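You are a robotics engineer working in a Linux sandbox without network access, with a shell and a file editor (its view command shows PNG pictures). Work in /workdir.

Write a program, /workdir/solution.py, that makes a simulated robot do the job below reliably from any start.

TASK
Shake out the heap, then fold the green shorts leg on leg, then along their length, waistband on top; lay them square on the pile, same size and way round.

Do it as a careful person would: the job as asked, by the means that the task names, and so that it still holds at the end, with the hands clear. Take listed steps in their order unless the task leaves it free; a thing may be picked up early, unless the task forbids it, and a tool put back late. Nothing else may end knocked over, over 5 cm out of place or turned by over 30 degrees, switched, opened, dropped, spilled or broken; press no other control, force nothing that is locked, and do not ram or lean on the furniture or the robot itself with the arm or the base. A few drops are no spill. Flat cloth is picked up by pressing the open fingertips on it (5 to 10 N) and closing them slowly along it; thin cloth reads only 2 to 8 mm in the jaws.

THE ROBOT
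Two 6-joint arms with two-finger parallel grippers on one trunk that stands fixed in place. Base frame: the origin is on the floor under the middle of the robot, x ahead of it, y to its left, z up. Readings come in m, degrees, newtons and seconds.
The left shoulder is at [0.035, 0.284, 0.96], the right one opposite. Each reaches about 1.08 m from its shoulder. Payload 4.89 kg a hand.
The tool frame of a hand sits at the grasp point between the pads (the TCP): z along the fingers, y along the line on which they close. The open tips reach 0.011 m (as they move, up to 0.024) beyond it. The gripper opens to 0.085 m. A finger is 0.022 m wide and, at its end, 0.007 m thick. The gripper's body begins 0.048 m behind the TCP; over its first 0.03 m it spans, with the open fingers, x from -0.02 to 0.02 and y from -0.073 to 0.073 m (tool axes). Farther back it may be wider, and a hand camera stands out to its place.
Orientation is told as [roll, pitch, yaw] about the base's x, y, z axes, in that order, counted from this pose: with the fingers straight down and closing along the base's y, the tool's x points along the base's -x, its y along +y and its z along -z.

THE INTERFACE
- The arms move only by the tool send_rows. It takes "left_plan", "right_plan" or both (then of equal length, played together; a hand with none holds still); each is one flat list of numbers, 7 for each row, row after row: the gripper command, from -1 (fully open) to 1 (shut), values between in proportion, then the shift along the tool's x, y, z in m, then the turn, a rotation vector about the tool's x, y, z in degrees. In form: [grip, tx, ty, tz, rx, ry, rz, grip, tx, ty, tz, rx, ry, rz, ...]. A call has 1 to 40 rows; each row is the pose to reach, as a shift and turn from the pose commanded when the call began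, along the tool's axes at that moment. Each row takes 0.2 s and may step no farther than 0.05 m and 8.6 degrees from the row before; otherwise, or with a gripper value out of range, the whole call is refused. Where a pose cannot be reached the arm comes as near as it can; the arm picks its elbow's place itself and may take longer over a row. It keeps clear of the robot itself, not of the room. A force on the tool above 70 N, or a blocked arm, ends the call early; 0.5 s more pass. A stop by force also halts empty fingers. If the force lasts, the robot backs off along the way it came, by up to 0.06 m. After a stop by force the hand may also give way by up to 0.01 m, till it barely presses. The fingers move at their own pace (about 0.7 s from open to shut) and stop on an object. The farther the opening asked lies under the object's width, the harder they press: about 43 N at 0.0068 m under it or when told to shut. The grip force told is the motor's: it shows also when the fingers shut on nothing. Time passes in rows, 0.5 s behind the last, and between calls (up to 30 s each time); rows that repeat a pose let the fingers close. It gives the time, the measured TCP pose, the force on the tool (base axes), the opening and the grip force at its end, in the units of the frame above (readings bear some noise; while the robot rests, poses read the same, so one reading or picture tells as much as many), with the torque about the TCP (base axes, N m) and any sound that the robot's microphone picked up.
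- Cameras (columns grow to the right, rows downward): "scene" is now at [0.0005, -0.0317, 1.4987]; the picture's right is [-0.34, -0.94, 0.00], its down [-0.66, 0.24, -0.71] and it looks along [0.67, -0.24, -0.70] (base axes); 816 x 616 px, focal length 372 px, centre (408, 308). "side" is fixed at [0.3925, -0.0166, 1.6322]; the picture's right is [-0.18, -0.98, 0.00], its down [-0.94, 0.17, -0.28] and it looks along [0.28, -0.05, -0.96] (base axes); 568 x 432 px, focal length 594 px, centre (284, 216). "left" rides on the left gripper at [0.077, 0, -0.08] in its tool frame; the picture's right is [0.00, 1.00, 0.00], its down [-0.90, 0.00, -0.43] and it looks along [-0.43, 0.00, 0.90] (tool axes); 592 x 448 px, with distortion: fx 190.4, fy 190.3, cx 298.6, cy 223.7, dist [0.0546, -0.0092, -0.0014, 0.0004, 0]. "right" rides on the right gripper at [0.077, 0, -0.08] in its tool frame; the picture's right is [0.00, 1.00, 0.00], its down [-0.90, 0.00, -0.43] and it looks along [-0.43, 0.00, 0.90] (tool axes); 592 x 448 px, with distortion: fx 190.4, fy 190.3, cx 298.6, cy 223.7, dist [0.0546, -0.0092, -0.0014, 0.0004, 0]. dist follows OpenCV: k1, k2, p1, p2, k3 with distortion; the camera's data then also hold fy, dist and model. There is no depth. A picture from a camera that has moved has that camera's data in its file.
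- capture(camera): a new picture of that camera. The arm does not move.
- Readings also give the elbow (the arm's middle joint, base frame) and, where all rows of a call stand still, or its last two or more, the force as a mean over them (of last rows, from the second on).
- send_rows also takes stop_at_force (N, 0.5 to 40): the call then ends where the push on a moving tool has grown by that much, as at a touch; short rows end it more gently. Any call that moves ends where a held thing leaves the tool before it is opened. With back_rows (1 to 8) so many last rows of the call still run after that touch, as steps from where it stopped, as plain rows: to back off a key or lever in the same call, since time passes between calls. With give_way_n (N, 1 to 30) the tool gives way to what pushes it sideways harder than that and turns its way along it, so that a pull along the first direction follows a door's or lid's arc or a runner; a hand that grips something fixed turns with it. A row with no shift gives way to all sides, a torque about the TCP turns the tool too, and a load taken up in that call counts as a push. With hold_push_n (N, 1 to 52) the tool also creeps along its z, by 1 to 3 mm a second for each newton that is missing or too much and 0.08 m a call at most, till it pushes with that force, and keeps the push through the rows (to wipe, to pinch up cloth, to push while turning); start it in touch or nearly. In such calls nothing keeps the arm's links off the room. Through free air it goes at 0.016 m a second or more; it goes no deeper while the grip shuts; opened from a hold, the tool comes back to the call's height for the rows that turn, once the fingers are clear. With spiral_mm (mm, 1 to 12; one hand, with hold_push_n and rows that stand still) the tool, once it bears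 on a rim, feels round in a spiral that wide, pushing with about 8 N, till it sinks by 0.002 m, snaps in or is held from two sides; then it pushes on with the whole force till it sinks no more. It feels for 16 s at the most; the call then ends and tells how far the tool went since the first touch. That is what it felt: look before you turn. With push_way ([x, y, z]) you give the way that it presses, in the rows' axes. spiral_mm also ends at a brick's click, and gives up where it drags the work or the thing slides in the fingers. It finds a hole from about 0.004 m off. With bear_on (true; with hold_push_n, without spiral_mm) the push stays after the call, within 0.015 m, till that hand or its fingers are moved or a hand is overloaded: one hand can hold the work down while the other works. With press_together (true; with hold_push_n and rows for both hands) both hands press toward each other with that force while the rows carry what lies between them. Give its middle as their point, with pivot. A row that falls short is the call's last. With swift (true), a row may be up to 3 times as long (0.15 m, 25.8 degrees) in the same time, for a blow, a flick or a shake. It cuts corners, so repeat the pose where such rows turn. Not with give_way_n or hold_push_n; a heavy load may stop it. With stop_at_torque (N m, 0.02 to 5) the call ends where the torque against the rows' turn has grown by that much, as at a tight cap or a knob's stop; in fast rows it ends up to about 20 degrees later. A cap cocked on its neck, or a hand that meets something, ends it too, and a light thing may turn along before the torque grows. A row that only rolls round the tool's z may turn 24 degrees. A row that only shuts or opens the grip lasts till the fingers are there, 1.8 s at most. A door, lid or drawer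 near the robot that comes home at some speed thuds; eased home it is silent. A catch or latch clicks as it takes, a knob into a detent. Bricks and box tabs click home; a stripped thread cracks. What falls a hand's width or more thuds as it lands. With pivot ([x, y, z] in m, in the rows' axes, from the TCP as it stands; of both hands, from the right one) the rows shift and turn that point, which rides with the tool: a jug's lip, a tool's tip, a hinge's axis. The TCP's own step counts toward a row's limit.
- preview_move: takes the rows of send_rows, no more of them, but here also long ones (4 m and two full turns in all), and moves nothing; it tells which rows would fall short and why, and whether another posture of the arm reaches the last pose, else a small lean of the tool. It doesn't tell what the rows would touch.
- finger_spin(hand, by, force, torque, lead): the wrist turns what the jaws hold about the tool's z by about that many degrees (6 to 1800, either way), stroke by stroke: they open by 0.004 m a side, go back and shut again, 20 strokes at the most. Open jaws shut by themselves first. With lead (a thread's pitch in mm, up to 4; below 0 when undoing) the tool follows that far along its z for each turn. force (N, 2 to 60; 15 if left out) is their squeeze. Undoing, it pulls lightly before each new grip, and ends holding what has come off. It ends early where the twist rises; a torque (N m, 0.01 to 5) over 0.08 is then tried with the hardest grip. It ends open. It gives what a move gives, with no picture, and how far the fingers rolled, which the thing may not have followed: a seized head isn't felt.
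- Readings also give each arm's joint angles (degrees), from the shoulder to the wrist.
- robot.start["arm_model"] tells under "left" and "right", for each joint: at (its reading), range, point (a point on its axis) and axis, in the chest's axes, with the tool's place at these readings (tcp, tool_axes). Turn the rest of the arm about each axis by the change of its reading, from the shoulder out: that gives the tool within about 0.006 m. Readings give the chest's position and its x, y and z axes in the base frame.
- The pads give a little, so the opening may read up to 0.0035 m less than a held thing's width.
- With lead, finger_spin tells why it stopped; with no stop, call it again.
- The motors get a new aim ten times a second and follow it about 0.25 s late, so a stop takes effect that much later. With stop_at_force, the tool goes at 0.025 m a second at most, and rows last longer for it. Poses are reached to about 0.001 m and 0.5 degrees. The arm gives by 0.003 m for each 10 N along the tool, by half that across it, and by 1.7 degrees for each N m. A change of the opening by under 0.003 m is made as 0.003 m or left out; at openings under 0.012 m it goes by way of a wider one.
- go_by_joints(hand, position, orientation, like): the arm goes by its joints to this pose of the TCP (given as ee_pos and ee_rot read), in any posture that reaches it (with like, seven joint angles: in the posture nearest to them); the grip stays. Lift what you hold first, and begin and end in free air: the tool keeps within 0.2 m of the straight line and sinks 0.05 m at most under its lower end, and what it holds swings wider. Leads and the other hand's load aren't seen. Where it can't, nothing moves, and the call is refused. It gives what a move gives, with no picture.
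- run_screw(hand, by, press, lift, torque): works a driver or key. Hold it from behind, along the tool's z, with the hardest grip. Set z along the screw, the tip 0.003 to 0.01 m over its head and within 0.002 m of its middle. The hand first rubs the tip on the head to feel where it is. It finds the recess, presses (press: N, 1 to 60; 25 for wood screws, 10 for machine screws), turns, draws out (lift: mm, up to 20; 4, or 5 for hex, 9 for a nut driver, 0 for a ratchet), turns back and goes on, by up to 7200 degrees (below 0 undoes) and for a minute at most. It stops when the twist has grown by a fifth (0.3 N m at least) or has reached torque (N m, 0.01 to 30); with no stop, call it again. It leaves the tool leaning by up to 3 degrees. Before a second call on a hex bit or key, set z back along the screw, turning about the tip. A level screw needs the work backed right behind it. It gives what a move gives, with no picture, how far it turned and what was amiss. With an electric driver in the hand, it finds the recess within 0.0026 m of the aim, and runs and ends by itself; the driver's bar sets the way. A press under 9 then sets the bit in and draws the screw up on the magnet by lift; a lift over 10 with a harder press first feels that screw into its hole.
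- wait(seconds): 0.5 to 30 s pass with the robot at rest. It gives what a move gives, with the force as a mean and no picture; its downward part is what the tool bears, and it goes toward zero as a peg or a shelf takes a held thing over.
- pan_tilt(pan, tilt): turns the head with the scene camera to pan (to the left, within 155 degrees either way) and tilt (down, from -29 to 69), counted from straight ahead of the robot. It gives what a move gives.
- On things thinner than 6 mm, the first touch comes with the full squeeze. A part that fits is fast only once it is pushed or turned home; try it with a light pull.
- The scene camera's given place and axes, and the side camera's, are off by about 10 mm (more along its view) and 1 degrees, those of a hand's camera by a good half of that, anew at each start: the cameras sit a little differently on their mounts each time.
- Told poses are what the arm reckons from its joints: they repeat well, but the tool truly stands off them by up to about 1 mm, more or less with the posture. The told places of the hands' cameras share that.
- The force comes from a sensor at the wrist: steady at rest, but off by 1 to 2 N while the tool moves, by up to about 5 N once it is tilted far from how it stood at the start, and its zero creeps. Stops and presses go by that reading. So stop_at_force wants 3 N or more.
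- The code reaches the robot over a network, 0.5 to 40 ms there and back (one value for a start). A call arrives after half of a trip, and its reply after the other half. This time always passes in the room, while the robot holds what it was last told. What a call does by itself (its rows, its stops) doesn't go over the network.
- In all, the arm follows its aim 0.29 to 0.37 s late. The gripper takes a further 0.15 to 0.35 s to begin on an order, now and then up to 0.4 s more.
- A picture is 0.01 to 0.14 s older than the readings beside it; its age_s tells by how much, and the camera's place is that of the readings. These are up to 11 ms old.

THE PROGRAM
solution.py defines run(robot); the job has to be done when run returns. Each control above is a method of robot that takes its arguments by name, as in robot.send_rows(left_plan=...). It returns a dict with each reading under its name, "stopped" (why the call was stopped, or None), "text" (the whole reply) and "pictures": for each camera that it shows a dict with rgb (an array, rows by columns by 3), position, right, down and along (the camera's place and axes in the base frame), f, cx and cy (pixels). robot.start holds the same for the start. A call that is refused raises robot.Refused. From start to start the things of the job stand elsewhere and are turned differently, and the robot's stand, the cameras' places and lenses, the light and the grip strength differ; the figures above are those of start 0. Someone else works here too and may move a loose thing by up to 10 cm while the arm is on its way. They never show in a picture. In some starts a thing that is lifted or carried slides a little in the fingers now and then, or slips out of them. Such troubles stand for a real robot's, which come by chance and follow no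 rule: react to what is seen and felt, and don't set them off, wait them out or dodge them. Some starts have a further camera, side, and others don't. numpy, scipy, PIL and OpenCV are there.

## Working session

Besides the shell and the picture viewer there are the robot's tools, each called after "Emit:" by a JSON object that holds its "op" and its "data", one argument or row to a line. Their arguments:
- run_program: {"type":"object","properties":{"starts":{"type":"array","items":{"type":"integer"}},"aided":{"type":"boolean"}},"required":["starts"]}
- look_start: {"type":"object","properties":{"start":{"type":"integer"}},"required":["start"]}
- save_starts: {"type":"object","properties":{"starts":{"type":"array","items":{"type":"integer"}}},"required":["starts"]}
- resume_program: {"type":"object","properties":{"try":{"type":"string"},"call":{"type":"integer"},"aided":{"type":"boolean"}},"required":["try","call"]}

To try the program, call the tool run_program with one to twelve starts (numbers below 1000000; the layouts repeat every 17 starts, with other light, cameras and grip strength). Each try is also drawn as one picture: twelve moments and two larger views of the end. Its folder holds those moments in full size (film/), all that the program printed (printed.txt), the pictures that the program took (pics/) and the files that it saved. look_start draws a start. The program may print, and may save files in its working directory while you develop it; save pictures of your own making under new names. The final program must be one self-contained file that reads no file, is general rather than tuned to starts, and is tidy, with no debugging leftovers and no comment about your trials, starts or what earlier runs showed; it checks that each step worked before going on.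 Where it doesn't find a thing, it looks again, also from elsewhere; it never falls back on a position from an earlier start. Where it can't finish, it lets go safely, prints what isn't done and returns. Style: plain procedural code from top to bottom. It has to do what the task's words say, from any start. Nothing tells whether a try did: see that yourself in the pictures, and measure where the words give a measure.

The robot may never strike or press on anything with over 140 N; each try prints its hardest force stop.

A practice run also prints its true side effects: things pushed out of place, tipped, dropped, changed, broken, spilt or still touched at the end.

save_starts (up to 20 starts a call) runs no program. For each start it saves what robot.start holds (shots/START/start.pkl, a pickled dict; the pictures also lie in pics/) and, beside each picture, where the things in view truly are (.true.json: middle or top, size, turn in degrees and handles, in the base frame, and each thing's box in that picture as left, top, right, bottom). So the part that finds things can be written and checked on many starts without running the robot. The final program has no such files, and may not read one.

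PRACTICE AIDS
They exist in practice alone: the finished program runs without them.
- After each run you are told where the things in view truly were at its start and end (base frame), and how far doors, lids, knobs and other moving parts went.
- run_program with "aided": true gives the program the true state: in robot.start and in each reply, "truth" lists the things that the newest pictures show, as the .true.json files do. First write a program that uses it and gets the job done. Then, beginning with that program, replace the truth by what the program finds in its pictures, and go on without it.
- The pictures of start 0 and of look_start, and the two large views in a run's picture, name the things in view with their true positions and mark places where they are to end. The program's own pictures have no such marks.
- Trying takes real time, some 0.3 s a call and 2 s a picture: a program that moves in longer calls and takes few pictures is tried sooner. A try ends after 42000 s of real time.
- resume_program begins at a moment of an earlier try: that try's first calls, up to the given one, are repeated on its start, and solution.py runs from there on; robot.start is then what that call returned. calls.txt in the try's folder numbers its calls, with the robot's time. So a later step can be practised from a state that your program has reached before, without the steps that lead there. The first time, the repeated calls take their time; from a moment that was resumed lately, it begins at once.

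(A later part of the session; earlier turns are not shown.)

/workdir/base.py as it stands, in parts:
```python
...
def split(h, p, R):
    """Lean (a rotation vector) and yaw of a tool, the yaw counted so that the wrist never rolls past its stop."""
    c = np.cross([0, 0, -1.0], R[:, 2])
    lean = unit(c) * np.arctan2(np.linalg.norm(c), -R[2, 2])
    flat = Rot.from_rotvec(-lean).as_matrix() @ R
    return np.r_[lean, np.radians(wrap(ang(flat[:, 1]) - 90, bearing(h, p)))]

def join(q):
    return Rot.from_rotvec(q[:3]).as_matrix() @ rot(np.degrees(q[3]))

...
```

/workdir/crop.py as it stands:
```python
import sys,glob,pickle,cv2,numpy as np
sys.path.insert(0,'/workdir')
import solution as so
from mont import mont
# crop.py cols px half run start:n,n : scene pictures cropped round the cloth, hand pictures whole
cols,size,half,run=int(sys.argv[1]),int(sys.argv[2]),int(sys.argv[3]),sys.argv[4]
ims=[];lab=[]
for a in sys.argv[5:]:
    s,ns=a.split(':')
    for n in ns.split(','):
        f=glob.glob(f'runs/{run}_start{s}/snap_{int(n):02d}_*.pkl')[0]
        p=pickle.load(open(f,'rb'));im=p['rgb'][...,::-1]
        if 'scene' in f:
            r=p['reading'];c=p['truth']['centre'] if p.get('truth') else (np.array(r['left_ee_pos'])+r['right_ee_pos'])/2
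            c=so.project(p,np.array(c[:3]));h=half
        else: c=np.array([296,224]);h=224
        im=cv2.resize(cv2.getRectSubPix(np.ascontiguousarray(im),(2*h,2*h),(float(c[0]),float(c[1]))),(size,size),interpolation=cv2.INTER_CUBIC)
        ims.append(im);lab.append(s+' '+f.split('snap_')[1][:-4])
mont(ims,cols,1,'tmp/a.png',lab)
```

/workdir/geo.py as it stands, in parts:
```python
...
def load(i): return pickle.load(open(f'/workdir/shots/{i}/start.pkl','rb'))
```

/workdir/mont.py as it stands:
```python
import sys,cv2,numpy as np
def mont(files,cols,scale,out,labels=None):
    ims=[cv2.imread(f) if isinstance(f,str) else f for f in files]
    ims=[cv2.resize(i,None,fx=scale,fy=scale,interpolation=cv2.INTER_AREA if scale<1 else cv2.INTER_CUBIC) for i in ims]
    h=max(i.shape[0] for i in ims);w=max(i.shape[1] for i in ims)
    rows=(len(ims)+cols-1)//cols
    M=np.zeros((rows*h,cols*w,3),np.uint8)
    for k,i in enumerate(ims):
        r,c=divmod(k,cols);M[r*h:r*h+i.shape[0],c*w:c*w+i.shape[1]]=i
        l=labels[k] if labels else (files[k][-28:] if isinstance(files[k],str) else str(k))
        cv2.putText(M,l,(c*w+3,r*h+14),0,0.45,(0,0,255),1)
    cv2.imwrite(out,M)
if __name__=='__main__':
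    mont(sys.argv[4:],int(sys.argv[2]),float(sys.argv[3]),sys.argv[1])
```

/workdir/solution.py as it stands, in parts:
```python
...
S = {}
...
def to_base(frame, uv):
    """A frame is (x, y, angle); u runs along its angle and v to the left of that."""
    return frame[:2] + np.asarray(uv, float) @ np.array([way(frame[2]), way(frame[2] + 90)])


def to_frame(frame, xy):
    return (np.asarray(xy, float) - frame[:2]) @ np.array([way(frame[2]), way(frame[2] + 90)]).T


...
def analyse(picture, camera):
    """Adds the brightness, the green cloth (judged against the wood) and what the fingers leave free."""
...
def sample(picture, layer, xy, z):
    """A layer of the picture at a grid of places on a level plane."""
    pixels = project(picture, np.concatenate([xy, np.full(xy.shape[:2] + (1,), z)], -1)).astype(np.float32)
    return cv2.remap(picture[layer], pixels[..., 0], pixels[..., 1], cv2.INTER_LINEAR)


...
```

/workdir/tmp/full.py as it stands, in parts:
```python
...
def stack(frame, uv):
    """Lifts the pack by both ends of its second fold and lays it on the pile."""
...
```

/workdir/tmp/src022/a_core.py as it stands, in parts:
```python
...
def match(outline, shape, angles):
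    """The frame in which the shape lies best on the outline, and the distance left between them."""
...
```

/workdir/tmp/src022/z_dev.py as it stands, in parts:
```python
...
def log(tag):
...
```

View /workdir/tmp/a.png

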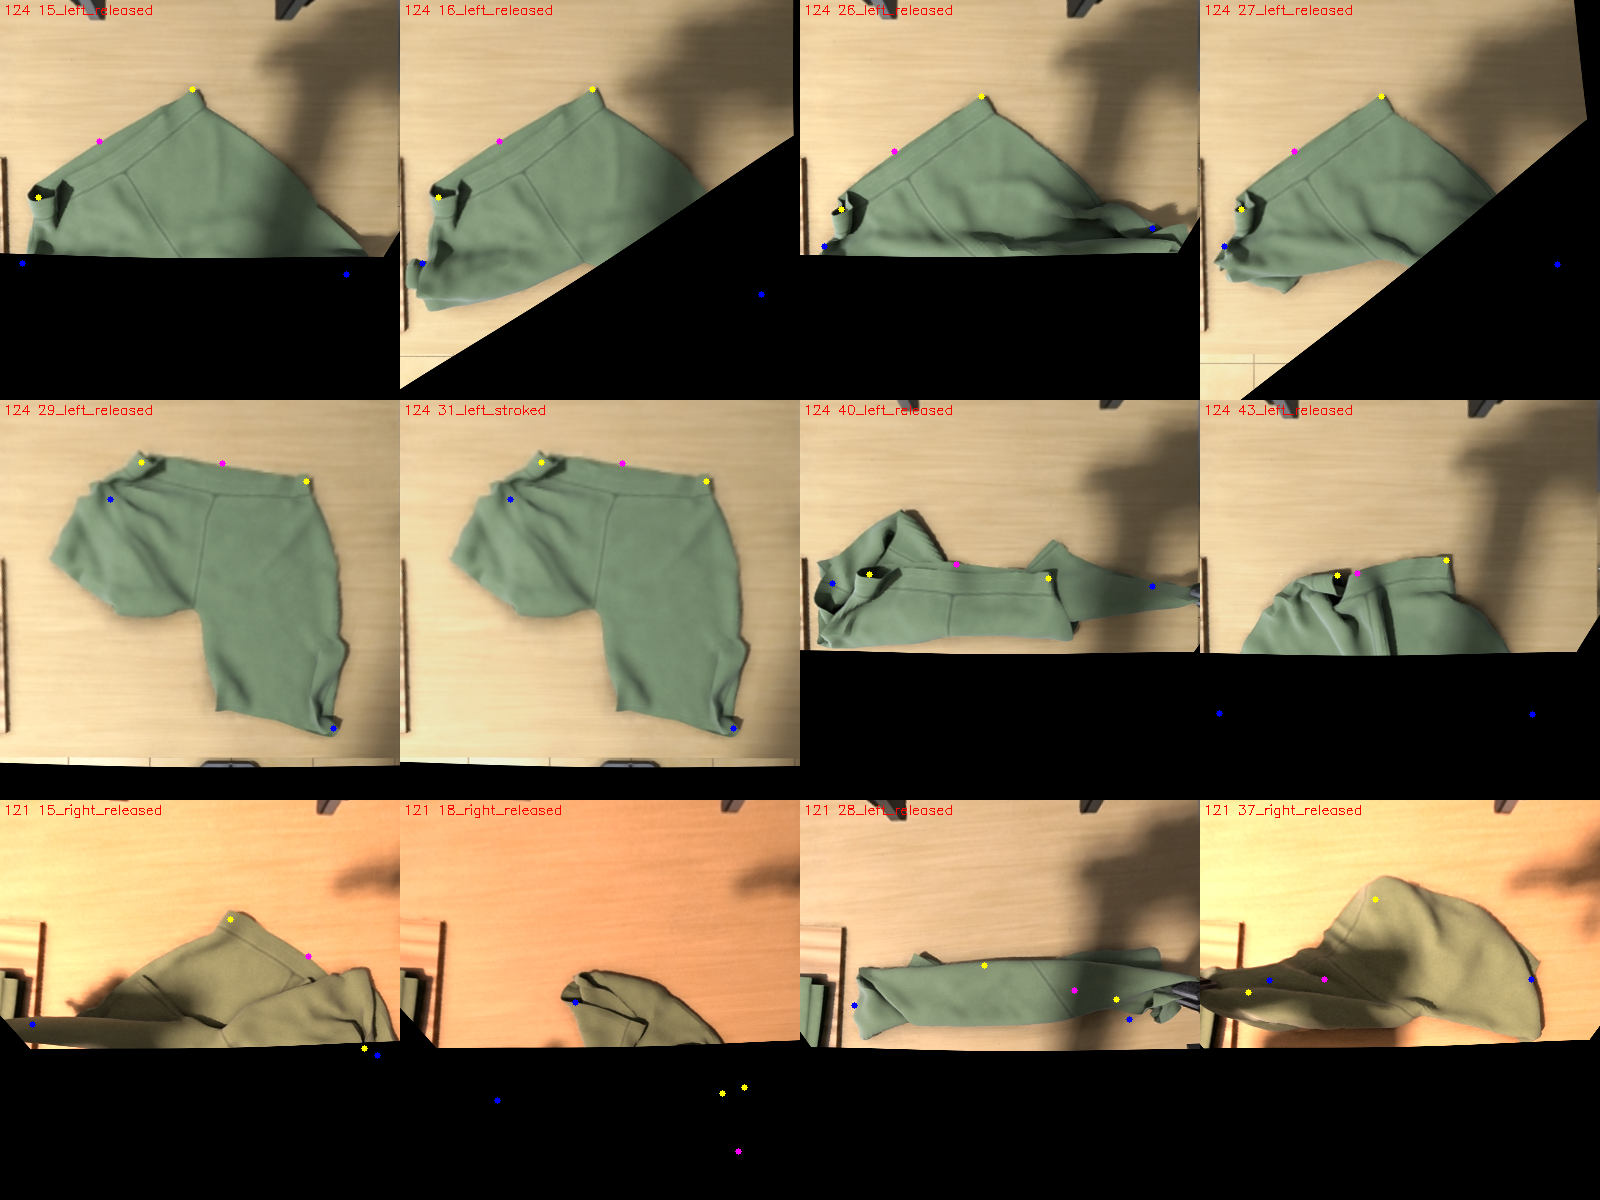

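```bash
cd /workdir && cat > e14.py <<'E'
import sys,re,ast,numpy as np
# e14.py run starts : hem-waist distances over time
for s in sys.argv[2].split(','):
    L=open(f'runs/{sys.argv[1]}_start{s}/log.txt').read().split('\n');out=[];last=None
    for i,l in enumerate(L[:-1]):
        m=re.match(r'\[(.*)\] real (\d+) t ([\d.]+)',l);q=re.match(r'    H (\[\[.*?\]\]) W (\[\[.*?\]\])',L[i+1])
        if m and q and q[0]!=last:
            last=q[0];H,W=(np.array(ast.literal_eval(q[k])) for k in (1,2))
            d=np.linalg.norm(H[:,None]-W,axis=2)*100
            out.append('%s@%.0f:%s'%(m[1][:6].strip(),float(m[3]),'/'.join('%.0f'%x for x in d.ravel())))
    print('==',s,' '.join(out))
E
python e14.py 022 121,124,131,126
```

```text
== 121 stop s@12:17/14/11/19 at@54:17/14/11/19 pinche@57:17/14/11/19 shaken@64:16/16/7/12 at@72:17/13/7/18 pinche@76:15/12/8/18 shaken@85:36/10/28/53 at@93:34/7/28/52 pinche@101:34/7/28/52 stretc@109:39/9/46/61 shaken@110:39/8/46/61 spread@115:32/7/41/61 releas@119:36/3/41/61 see sp@122:36/3/41/61 at@124:36/3/41/61 pinche@132:36/3/42/60 stop s@140:58/36/42/55 shaken@142:58/36/42/55 spread@147:31/34/41/46 releas@151:31/34/41/45 at@156:31/34/41/45 pinche@164:31/34/41/45 stop s@167:31/34/42/46 at@185:31/34/42/46 pinche@189:31/34/41/45 shaken@197:20/5/42/59 at@204:15/2/40/54 pinche@212:15/2/40/54 shaken@221:33/4/33/65 at@230:30/4/27/44 pinche@237:30/4/27/44 stop s@247:31/5/26/47 shaken@248:31/5/26/47 spread@252:29/5/22/45 releas@256:29/5/24/48 see sp@259:29/5/24/48 releas@275:10/4/16/27 at@288:10/4/16/27 pinche@295:10/4/16/27 shaken@303:9/9/38/50 at@312:4/9/33/34 pinche@320:4/9/32/34 shaken@330:18/6/35/46 at@339:22/5/22/38 pinche@344:21/5/22/38 stop s@351:29/7/33/53 shaken@352:28/7/33/53 spread@357:25/6/32/52 releas@360:25/5/32/52 at@366:24/5/32/52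 pinche@374:24/5/32/52 stop s@381:25/5/32/50 shaken@382:25/5/32/49 spread@387:26/6/26/46 releas@391:26/6/25/46 see sp@393:26/6/25/46 at@396:26/6/25/46 pinche@404:25/6/25/46 shaken@413:12/8/26/34 at@422:9/12/39/46 pinche@425:9/11/39/46 stop s@432:15/44/43/60
== 124 stop s@12:17/14/11/19 pinche@56:17/14/11/19 shaken@64:41/16/13/32 at@71:29/14/18/23 pinche@78:29/14/17/23 shaken@88:27/10/44/64 at@96:28/7/40/52 pinche@99:28/7/40/52 stretc@108:44/13/44/57 shaken@109:44/13/44/58 spread@114:41/10/44/57 releas@117:44/12/44/57 releas@124:44/12/48/61 at@145:44/12/47/61 pinche@152:44/13/46/60 shaken@159:33/10/39/59 at@168:36/9/36/53 pinche@170:36/9/36/53 shaken@180:38/6/26/55 at@188:30/8/31/47 pinche@196:30/8/29/46 stop s@205:36/7/45/60 shaken@206:36/7/45/60 spread@211:36/7/40/57 releas@214:39/8/40/56 releas@220:39/8/44/58 at@229:40/7/44/59 pinche@234:37/7/44/59 at@236:37/8/44/58 pinche@240:37/8/43/59 stretc@246:35/8/40/55 shaken@249:35/8/41/55 smooth@255:35/9/45/60 releas@258:36/9/45/59 at@298:36/9/45/59 pinche@305:36/9/45/59 shaken@312:25/11/39/59 at@320:39/12/39/54 pinche@323:39/10/39/54 shaken@334:36/5/23/54 at@342:30/6/20/36 pinche@350:30/6/18/34 stop s@361:32/5/22/52 shaken@363:33/5/22/52 spread@367:32/4/21/51 releas@371:39/7/20/51 see sp@374:39/7/20/51 at@377:39/7/20/51 pinche@380:38/7/20/51 stop s@388:45/31/41/53 shaken@390:44/32/42/52 spread@395:49/33/33/44 releas@398:49/33/33/44 at@404:50/33/33/44 pinche@408:50/33/34/44 shaken@417:62/36/45/17 at@424:54/41/39/17 pinche@432:54/40/39/17 stretc@441:62/45/46/23
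== 131 stop s@13:17/14/11/19 at@39:17/14/11/19 pinche@42:18/14/11/19 shaken@49:41/16/18/33 at@58:30/15/16/24 pinche@65:29/16/16/24 shaken@76:65/32/44/11 at@83:51/33/39/17 pinche@86:50/33/39/17 stop s@95:56/46/45/10 shaken@96:56/46/45/10 spread@102:54/39/36/9 releas@106:60/39/35/9 at@112:60/39/35/9 pinche@120:59/39/33/9 stop s@129:52/42/44/59 shaken@131:51/43/44/58 spread@136:50/39/35/54 releas@140:54/38/35/54 at@148:54/38/35/54 pinche@155:53/37/35/54 shaken@166:14/43/35/64 at@173:13/39/32/51 pinche@177:13/39/32/51 stretc@186:26/46/37/60 shaken@187:25/46/37/60 spread@192:22/37/34/58 releas@196:22/42/34/59 at@201:22/42/34/59 pinche@204:23/42/34/59 stretc@212:65/46/38/56 shaken@213:65/47/38/57 spread@218:57/34/33/52 releas@222:57/34/37/56 releas@228:62/38/37/56 at@237:62/38/37/56 pinche@244:59/37/36/53 stop s@249:19/47/34/65 shaken@259:17/45/34/64 at@267:22/43/37/55 pinche@270:22/43/36/55 stretc@277:20/47/44/57 shaken@278:21/47/44/57 spread@284:19/38/40/56 releas@287:19/44/40/59 at@292:19/44/40/59 pinche@296:19/43/40/59 stretc@303:64/46/41/57 shaken@305:64/46/42/58 spread@310:56/32/34/53 releas@313:56/32/34/52 see sp@317:56/32/34/52 releas@320:59/34/34/52 at@329:58/34/34/52 pinche@333:56/34/32/48 stop s@339:61/47/43/58 shaken@342:61/46/43/58 smooth@348:66/49/44/60 releas@351:66/48/44/60 at@361:66/48/44/60 pinche@368:63/46/43/59 folded@373:45/43/44/43 releas@376:46/45/44/43 stroke@386:48/47/43/43 stroke@395:48/47/43/42 at@428:48/47/43/42 pinche@433:44/42/39/38 stop s@437:10/13/13/13 on pil@444:10/10/14/15 releas@447:10/10/14/15 pushed@463:10/10/14/15
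== 126 stop s@13:17/14/11/19 at@57:17/14/11/19 pinche@62:17/14/11/19 shaken@69:12/7/5/12 at@78:15/10/7/13 pinche@85:16/10/7/13 shaken@96:32/32/9/16 at@104:37/25/7/18 pinche@112:37/25/7/18 stop s@119:37/27/45/54 shaken@120:38/28/45/54 spread@125:42/30/35/46 releas@129:42/30/35/46 see sp@131:42/30/35/46 at@134:42/30/35/46 pinche@141:42/31/35/45 stretc@151:23/42/46/53 shaken@152:23/42/46/53 spread@158:21/30/42/52 releas@161:21/30/42/54 at@166:21/30/43/54 pinche@173:20/30/43/54 shaken@182:63/42/15/27 at@190:56/39/15/33 pinche@194:56/39/14/33 stretc@201:66/46/33/52 shaken@202:66/46/33/52 spread@207:61/37/25/46 releas@211:61/38/24/47 see sp@213:61/37/24/47 releas@217:66/45/24/47 at@225:66/45/24/48 pinche@233:64/44/23/45 stop s@238:57/43/46/58 shaken@241:59/43/46/58 smooth@248:64/46/47/63 releas@250:64/46/47/63 at@261:64/46/47/63 pinche@268:62/46/45/62 folded@273:46/46/43/45 releas@276:46/46/45/46 stroke@286:46/46/44/45 stroke@295:46/46/44/45 stroke@304:46/46/42/44 stroke@314:46/46/42/43 stroke@323:46/46/44/45 stroke@332:46/46/44/45 pinche@372:41/42/39/40 stop s@376:13/10/15/12 on pil@384:12/10/13/11 releas@388:12/10/13/11 pushed@401:12/10/13/11 pile [@405:12/10/13/11
```

```bash
cd /workdir && ls runs/022_start124 runs/022_start121 | tr '\n' ' '; python crop.py 6 260 130 022 124:8,9,10,11,12,13,14,20,22,24,25,28 121:8,9,10,11,12,13,14,16,17,19,20,22
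```

```text
runs/022_start121: calls.txt film film.png log.txt pics printed.txt snap_01_left_None.pkl snap_02_right_None.pkl snap_03_scene_None.pkl snap_04_left_touched.pkl snap_05_left_pile.pkl snap_06_left_places.pkl snap_07_left_pushed.pkl snap_08_right_pile.pkl snap_09_scene_shaken.pkl snap_10_right_hang.pkl snap_11_scene_shaken.pkl snap_12_left_hang.pkl snap_13_scene_shaken.pkl snap_14_scene_spread.pkl snap_15_right_released.pkl snap_16_scene_shaken.pkl snap_17_scene_spread.pkl snap_18_right_released.pkl snap_19_left_trouble.pkl snap_20_right_pile.pkl snap_21_left_pile.pkl snap_22_scene_shaken.pkl snap_23_right_hang.pkl snap_24_scene_shaken.pkl snap_25_left_hang.pkl snap_26_scene_shaken.pkl snap_27_scene_spread.pkl snap_28_left_released.pkl snap_29_left_released.pkl snap_30_left_pile.pkl snap_31_scene_shaken.pkl snap_32_right_hang.pkl snap_33_scene_shaken.pkl snap_34_left_hang.pkl snap_35_scene_shaken.pkl snap_36_scene_spread.pkl snap_37_right_released.pkl snap_38_scene_shaken.pkl snap_39_scene_spread.pkl snap_40_right_released.pkl snap_41_scene_shaken.pkl snap_42_left_hang.pkl solution.py  runs/022_start124: calls.txt film film.png log.txt pics printed.txt snap_01_left_None.pkl snap_02_right_None.pkl snap_03_scene_None.pkl snap_04_left_touched.pkl snap_05_left_pile.pkl snap_06_left_places.pkl snap_07_left_pushed.pkl snap_08_right_pile.pkl snap_09_scene_shaken.pkl snap_10_right_hang.pkl snap_11_scene_shaken.pkl snap_12_left_hang.pkl snap_13_scene_shaken.pkl snap_14_scene_spread.pkl snap_15_left_released.pkl snap_16_left_released.pkl snap_17_left_trouble.pkl snap_18_right_pile.pkl snap_19_left_pile.pkl snap_20_scene_shaken.pkl snap_21_left_hang.pkl snap_22_scene_shaken.pkl snap_23_right_hang.pkl snap_24_scene_shaken.pkl snap_25_scene_spread.pkl snap_26_left_released.pkl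 snap_27_left_released.pkl snap_28_scene_shaken.pkl snap_29_left_released.pkl snap_30_left_stroked.pkl snap_31_left_stroked.pkl snap_32_left_trouble.pkl snap_33_left_pile.pkl snap_34_scene_shaken.pkl snap_35_left_hang.pkl snap_36_scene_shaken.pkl snap_37_right_hang.pkl snap_38_scene_shaken.pkl snap_39_scene_spread.pkl snap_40_left_released.pkl snap_41_scene_shaken.pkl snap_42_scene_spread.pkl snap_43_left_released.pkl snap_44_scene_shaken.pkl snap_45_right_hang.pkl solution.py 
```

View /workdir/tmp/a.png

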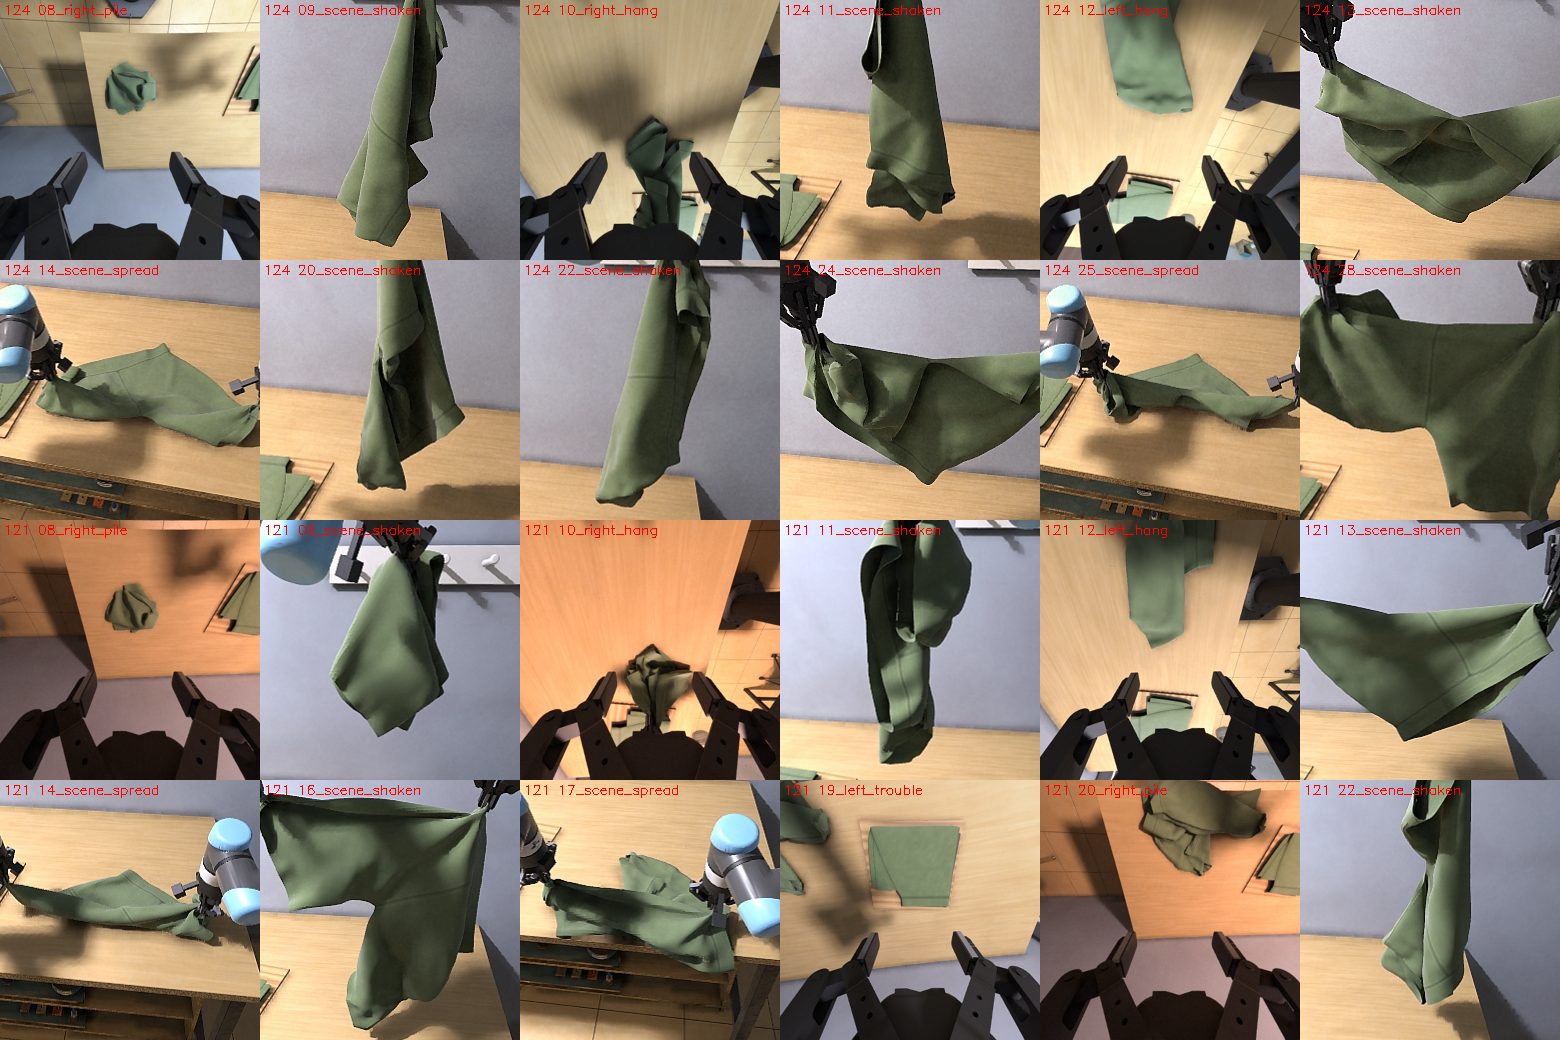

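```bash
cd /workdir && python - <<'E'
import json,glob
for s in (0,7):
    f=sorted(glob.glob(f'shots/{s}/pics/*.true.json'))
    seen=set()
    for g in f:
        for t in json.load(open(g)) if isinstance(json.load(open(g)),list) else json.load(open(g)).get('things',[]):
            k=(t['name'],tuple(t.get('centre',t.get('middle',[]))))
            if k not in seen: seen.add(k);print(s,json.dumps(t)[:900])
E
ls runs/022_start119/film | head -30; cat runs/022_start119/printed.txt | tail -5
```

```text
0 {"name": "green hiking shorts", "centre": [0.713, -0.07, 0.773], "corners": [[0.584, -0.078, 0.743], [0.693, -0.203, 0.748], [0.824, -0.15, 0.75], [0.772, 0.046, 0.742]], "top_z": 0.86, "own_corners": [[0.668, -0.052, 0.741], [0.653, -0.168, 0.741], [0.758, -0.201, 0.745], [0.809, -0.059, 0.743]], "lies_open": 0.19, "neck": [0.721, -0.149, 0.741], "box": [104, 132, 242, 252]}
7 {"name": "green hiking shorts", "centre": [0.694, 0.039, 0.773], "corners": [[0.579, -0.02, 0.743], [0.73, -0.091, 0.748], [0.828, 0.011, 0.75], [0.701, 0.169, 0.742]], "top_z": 0.859, "own_corners": [[0.646, 0.038, 0.741], [0.679, -0.075, 0.741], [0.788, -0.062, 0.745], [0.778, 0.088, 0.743]], "lies_open": 0.19, "neck": [0.733, -0.03, 0.741], "box": [160, 168, 272, 263]}
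7 {"name": "folded green shorts", "centre": [0.672, 0.459, 0.773], "size": [0.317, 0.278, 0.016], "yaw": -71.0, "tilt": 0, "foot_top_z": [0.765, 0.781], "box": [326, 127, 478, 263]}
7 {"name": "folded green shorts", "centre": [0.66, 0.469, 0.757], "size": [0.317, 0.278, 0.016], "yaw": -74.0, "tilt": 0, "foot_top_z": [0.746, 0.767], "box": [334, 160, 387, 259]}
7 {"name": "pile board", "centre": [0.674, 0.466, 0.744], "size": [0.34, 0.32, 0.009], "yaw": -72.0, "tilt": 0, "foot_top_z": [0.74, 0.749], "box": [308, 110, 479, 277]}
00_0s.png
01_15s.png
02_44s.png
03_62s.png
04_79s.png
05_101s.png
06_125s.png
07_149s.png
08_169s.png
09_201s.png
10_236s.png
11_259s.png
```

View /workdir/runs/022_start130/film.png

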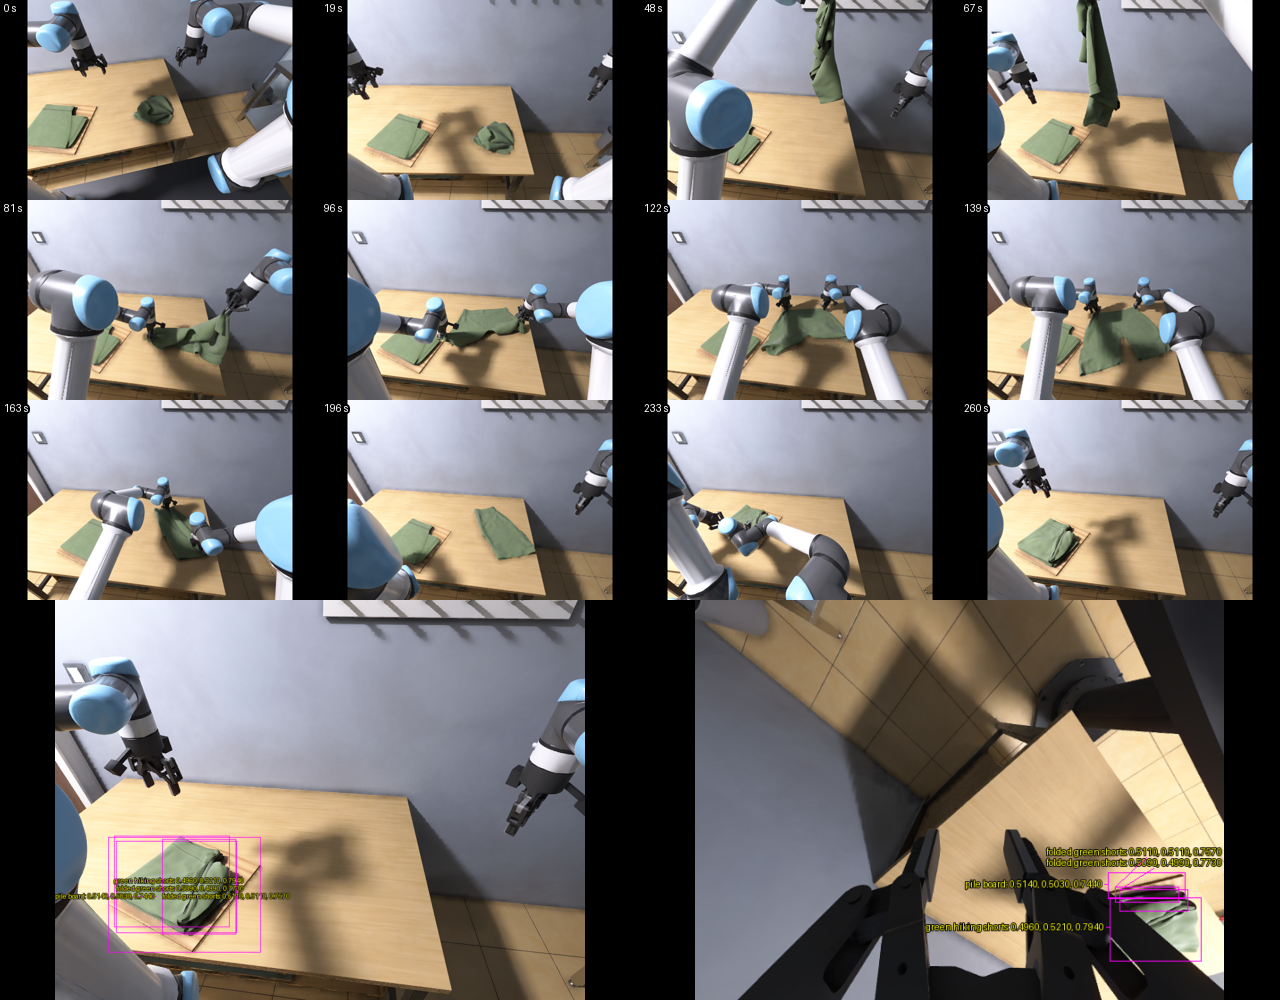

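```bash
cd /workdir && cat > e15.py <<'E'
import sys,glob,pickle,json,numpy as np
import solution as so
ends={119:(0.632,0.563,-88),123:(0.499,0.524,-106),126:(0.671,0.457,-71),129:(0.414,0.244,-77),130:(0.509,0.499,-107),131:(0.96,0.326,-117),132:(0.476,0.743,-96),133:(0.794,0.521,-85),134:(0.535,0.547,-67),135:(0.756,0.522,-99)}
for s in (124,126,129,130,132,133,134):
    t=[t for g in glob.glob(f'shots/{s%17}/pics/*.true.json') for t in json.load(open(g)) if t['name'].startswith('folded') and t['centre'][2]>.77][0]
    p=pickle.load(open(glob.glob(f'runs/022_start{s}/snap_06_*')[0],'rb'));f=p['S']['pile']
    print(s,so.to_frame(f,t['centre'][:2]).round(3),round(t['yaw']+90-f[2],1),so.MIDDLE)
E
python e15.py; python - <<'E'
import json,glob
g=sorted(glob.glob('/workdir/shots/7/pics/*.true.json'));print(g)
E
```

```text
['/workdir/shots/7/pics/000_left.true.json', '/workdir/shots/7/pics/000_right.true.json', '/workdir/shots/7/pics/000_scene.true.json', '/workdir/shots/7/pics/000_side.true.json']Traceback (most recent call last):
  File "/workdir/e15.py", line 5, in <module>
    t=[t for g in glob.glob(f'shots/{s%17}/pics/*.true.json') for t in json.load(open(g)) if t['name'].startswith('folded') and t['centre'][2]>.77][0]
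                                                                                             ~^^^^^^^^
TypeError: string indices must be integers, not 'str'
```

```bash
cd /workdir && cat > e16.py <<'E'
import sys,glob,pickle,json,numpy as np,cv2
import solution as so
from mont import mont
ims=[]
for s in (124,126,130):
    ts=[t for g in glob.glob(f'shots/{s%17}/pics/*.true.json') for t in json.load(open(g))]
    top=[t for t in ts if t['name'].startswith('folded') and t['centre'][2]>.77][0]
    board=[t for t in ts if 'board' in t['name']][0]
    p=pickle.load(open(glob.glob(f'runs/022_start{s}/snap_06_*')[0],'rb'));S=p['S'];so.S.update(S);p=so.analyse(p,'left')
    fr=S['pile'];c=so.MIDDLE;half=.22;size=520;m=np.linspace(half,-half,size)
    xy=so.to_base(fr,np.stack(np.meshgrid(m,m,indexing='ij'),-1)+c)
    im=so.sample(p,'rgb',xy,.778)[...,::-1].copy()
    px=lambda uv:((half-(np.array(uv)-c))/(2*half)*(size-1))[...,::-1].round().astype(np.int32)
    for t,col in ((top,(255,0,0)),):
        b=so.to_base(np.r_[t['centre'][:2],t['yaw']],np.array([[1,1],[1,-1],[-1,-1],[-1,1]])*t['size'][:2]/2)
        cv2.polylines(im,[px(so.to_frame(fr,b))],True,col,1)
    cv2.polylines(im,[px(so.PACK)],True,(0,0,255),1)
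    ims.append(im)
mont(ims,3,1,'tmp/a.png')
E
python e16.py
```

```text
Traceback (most recent call last):
  File "/workdir/e16.py", line 7, in <module>
    top=[t for t in ts if t['name'].startswith('folded') and t['centre'][2]>.77][0]
                          ~^^^^^^^^
TypeError: string indices must be integers, not 'str'
```

View /workdir/tmp/a.png

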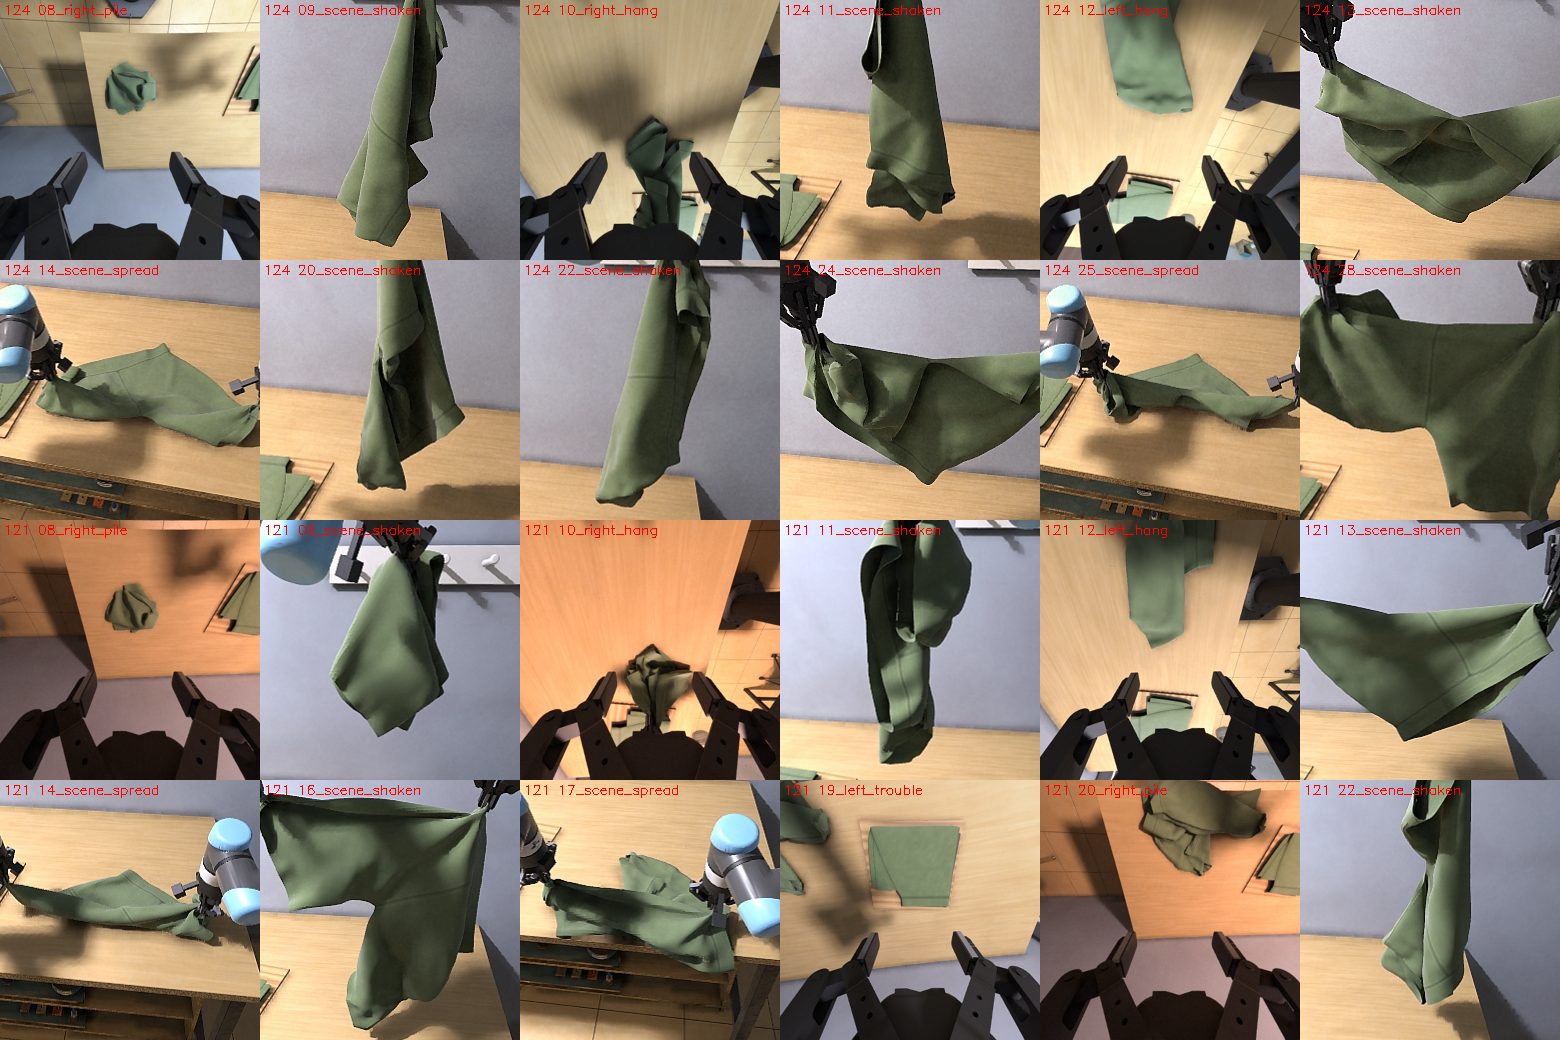

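```bash
cd /workdir && sed -i "s/for t in json.load(open(g))/for t in json.load(open(g))['things']/" e15.py e16.py && python e15.py && python e16.py
```

```text
124 [ 0.131 -0.152] 1.6 [ 0.1305 -0.148 ]
126 [ 0.132 -0.151] 1.9 [ 0.1305 -0.148 ]
129 [ 0.132 -0.151] 1.6 [ 0.1305 -0.148 ]
130 [ 0.132 -0.152] 1.1 [ 0.1305 -0.148 ]
132 [ 0.134 -0.152] 1.2 [ 0.1305 -0.148 ]
133 [ 0.133 -0.153] 1.8 [ 0.1305 -0.148 ]
134 [ 0.13  -0.152] 1.2 [ 0.1305 -0.148 ]
```

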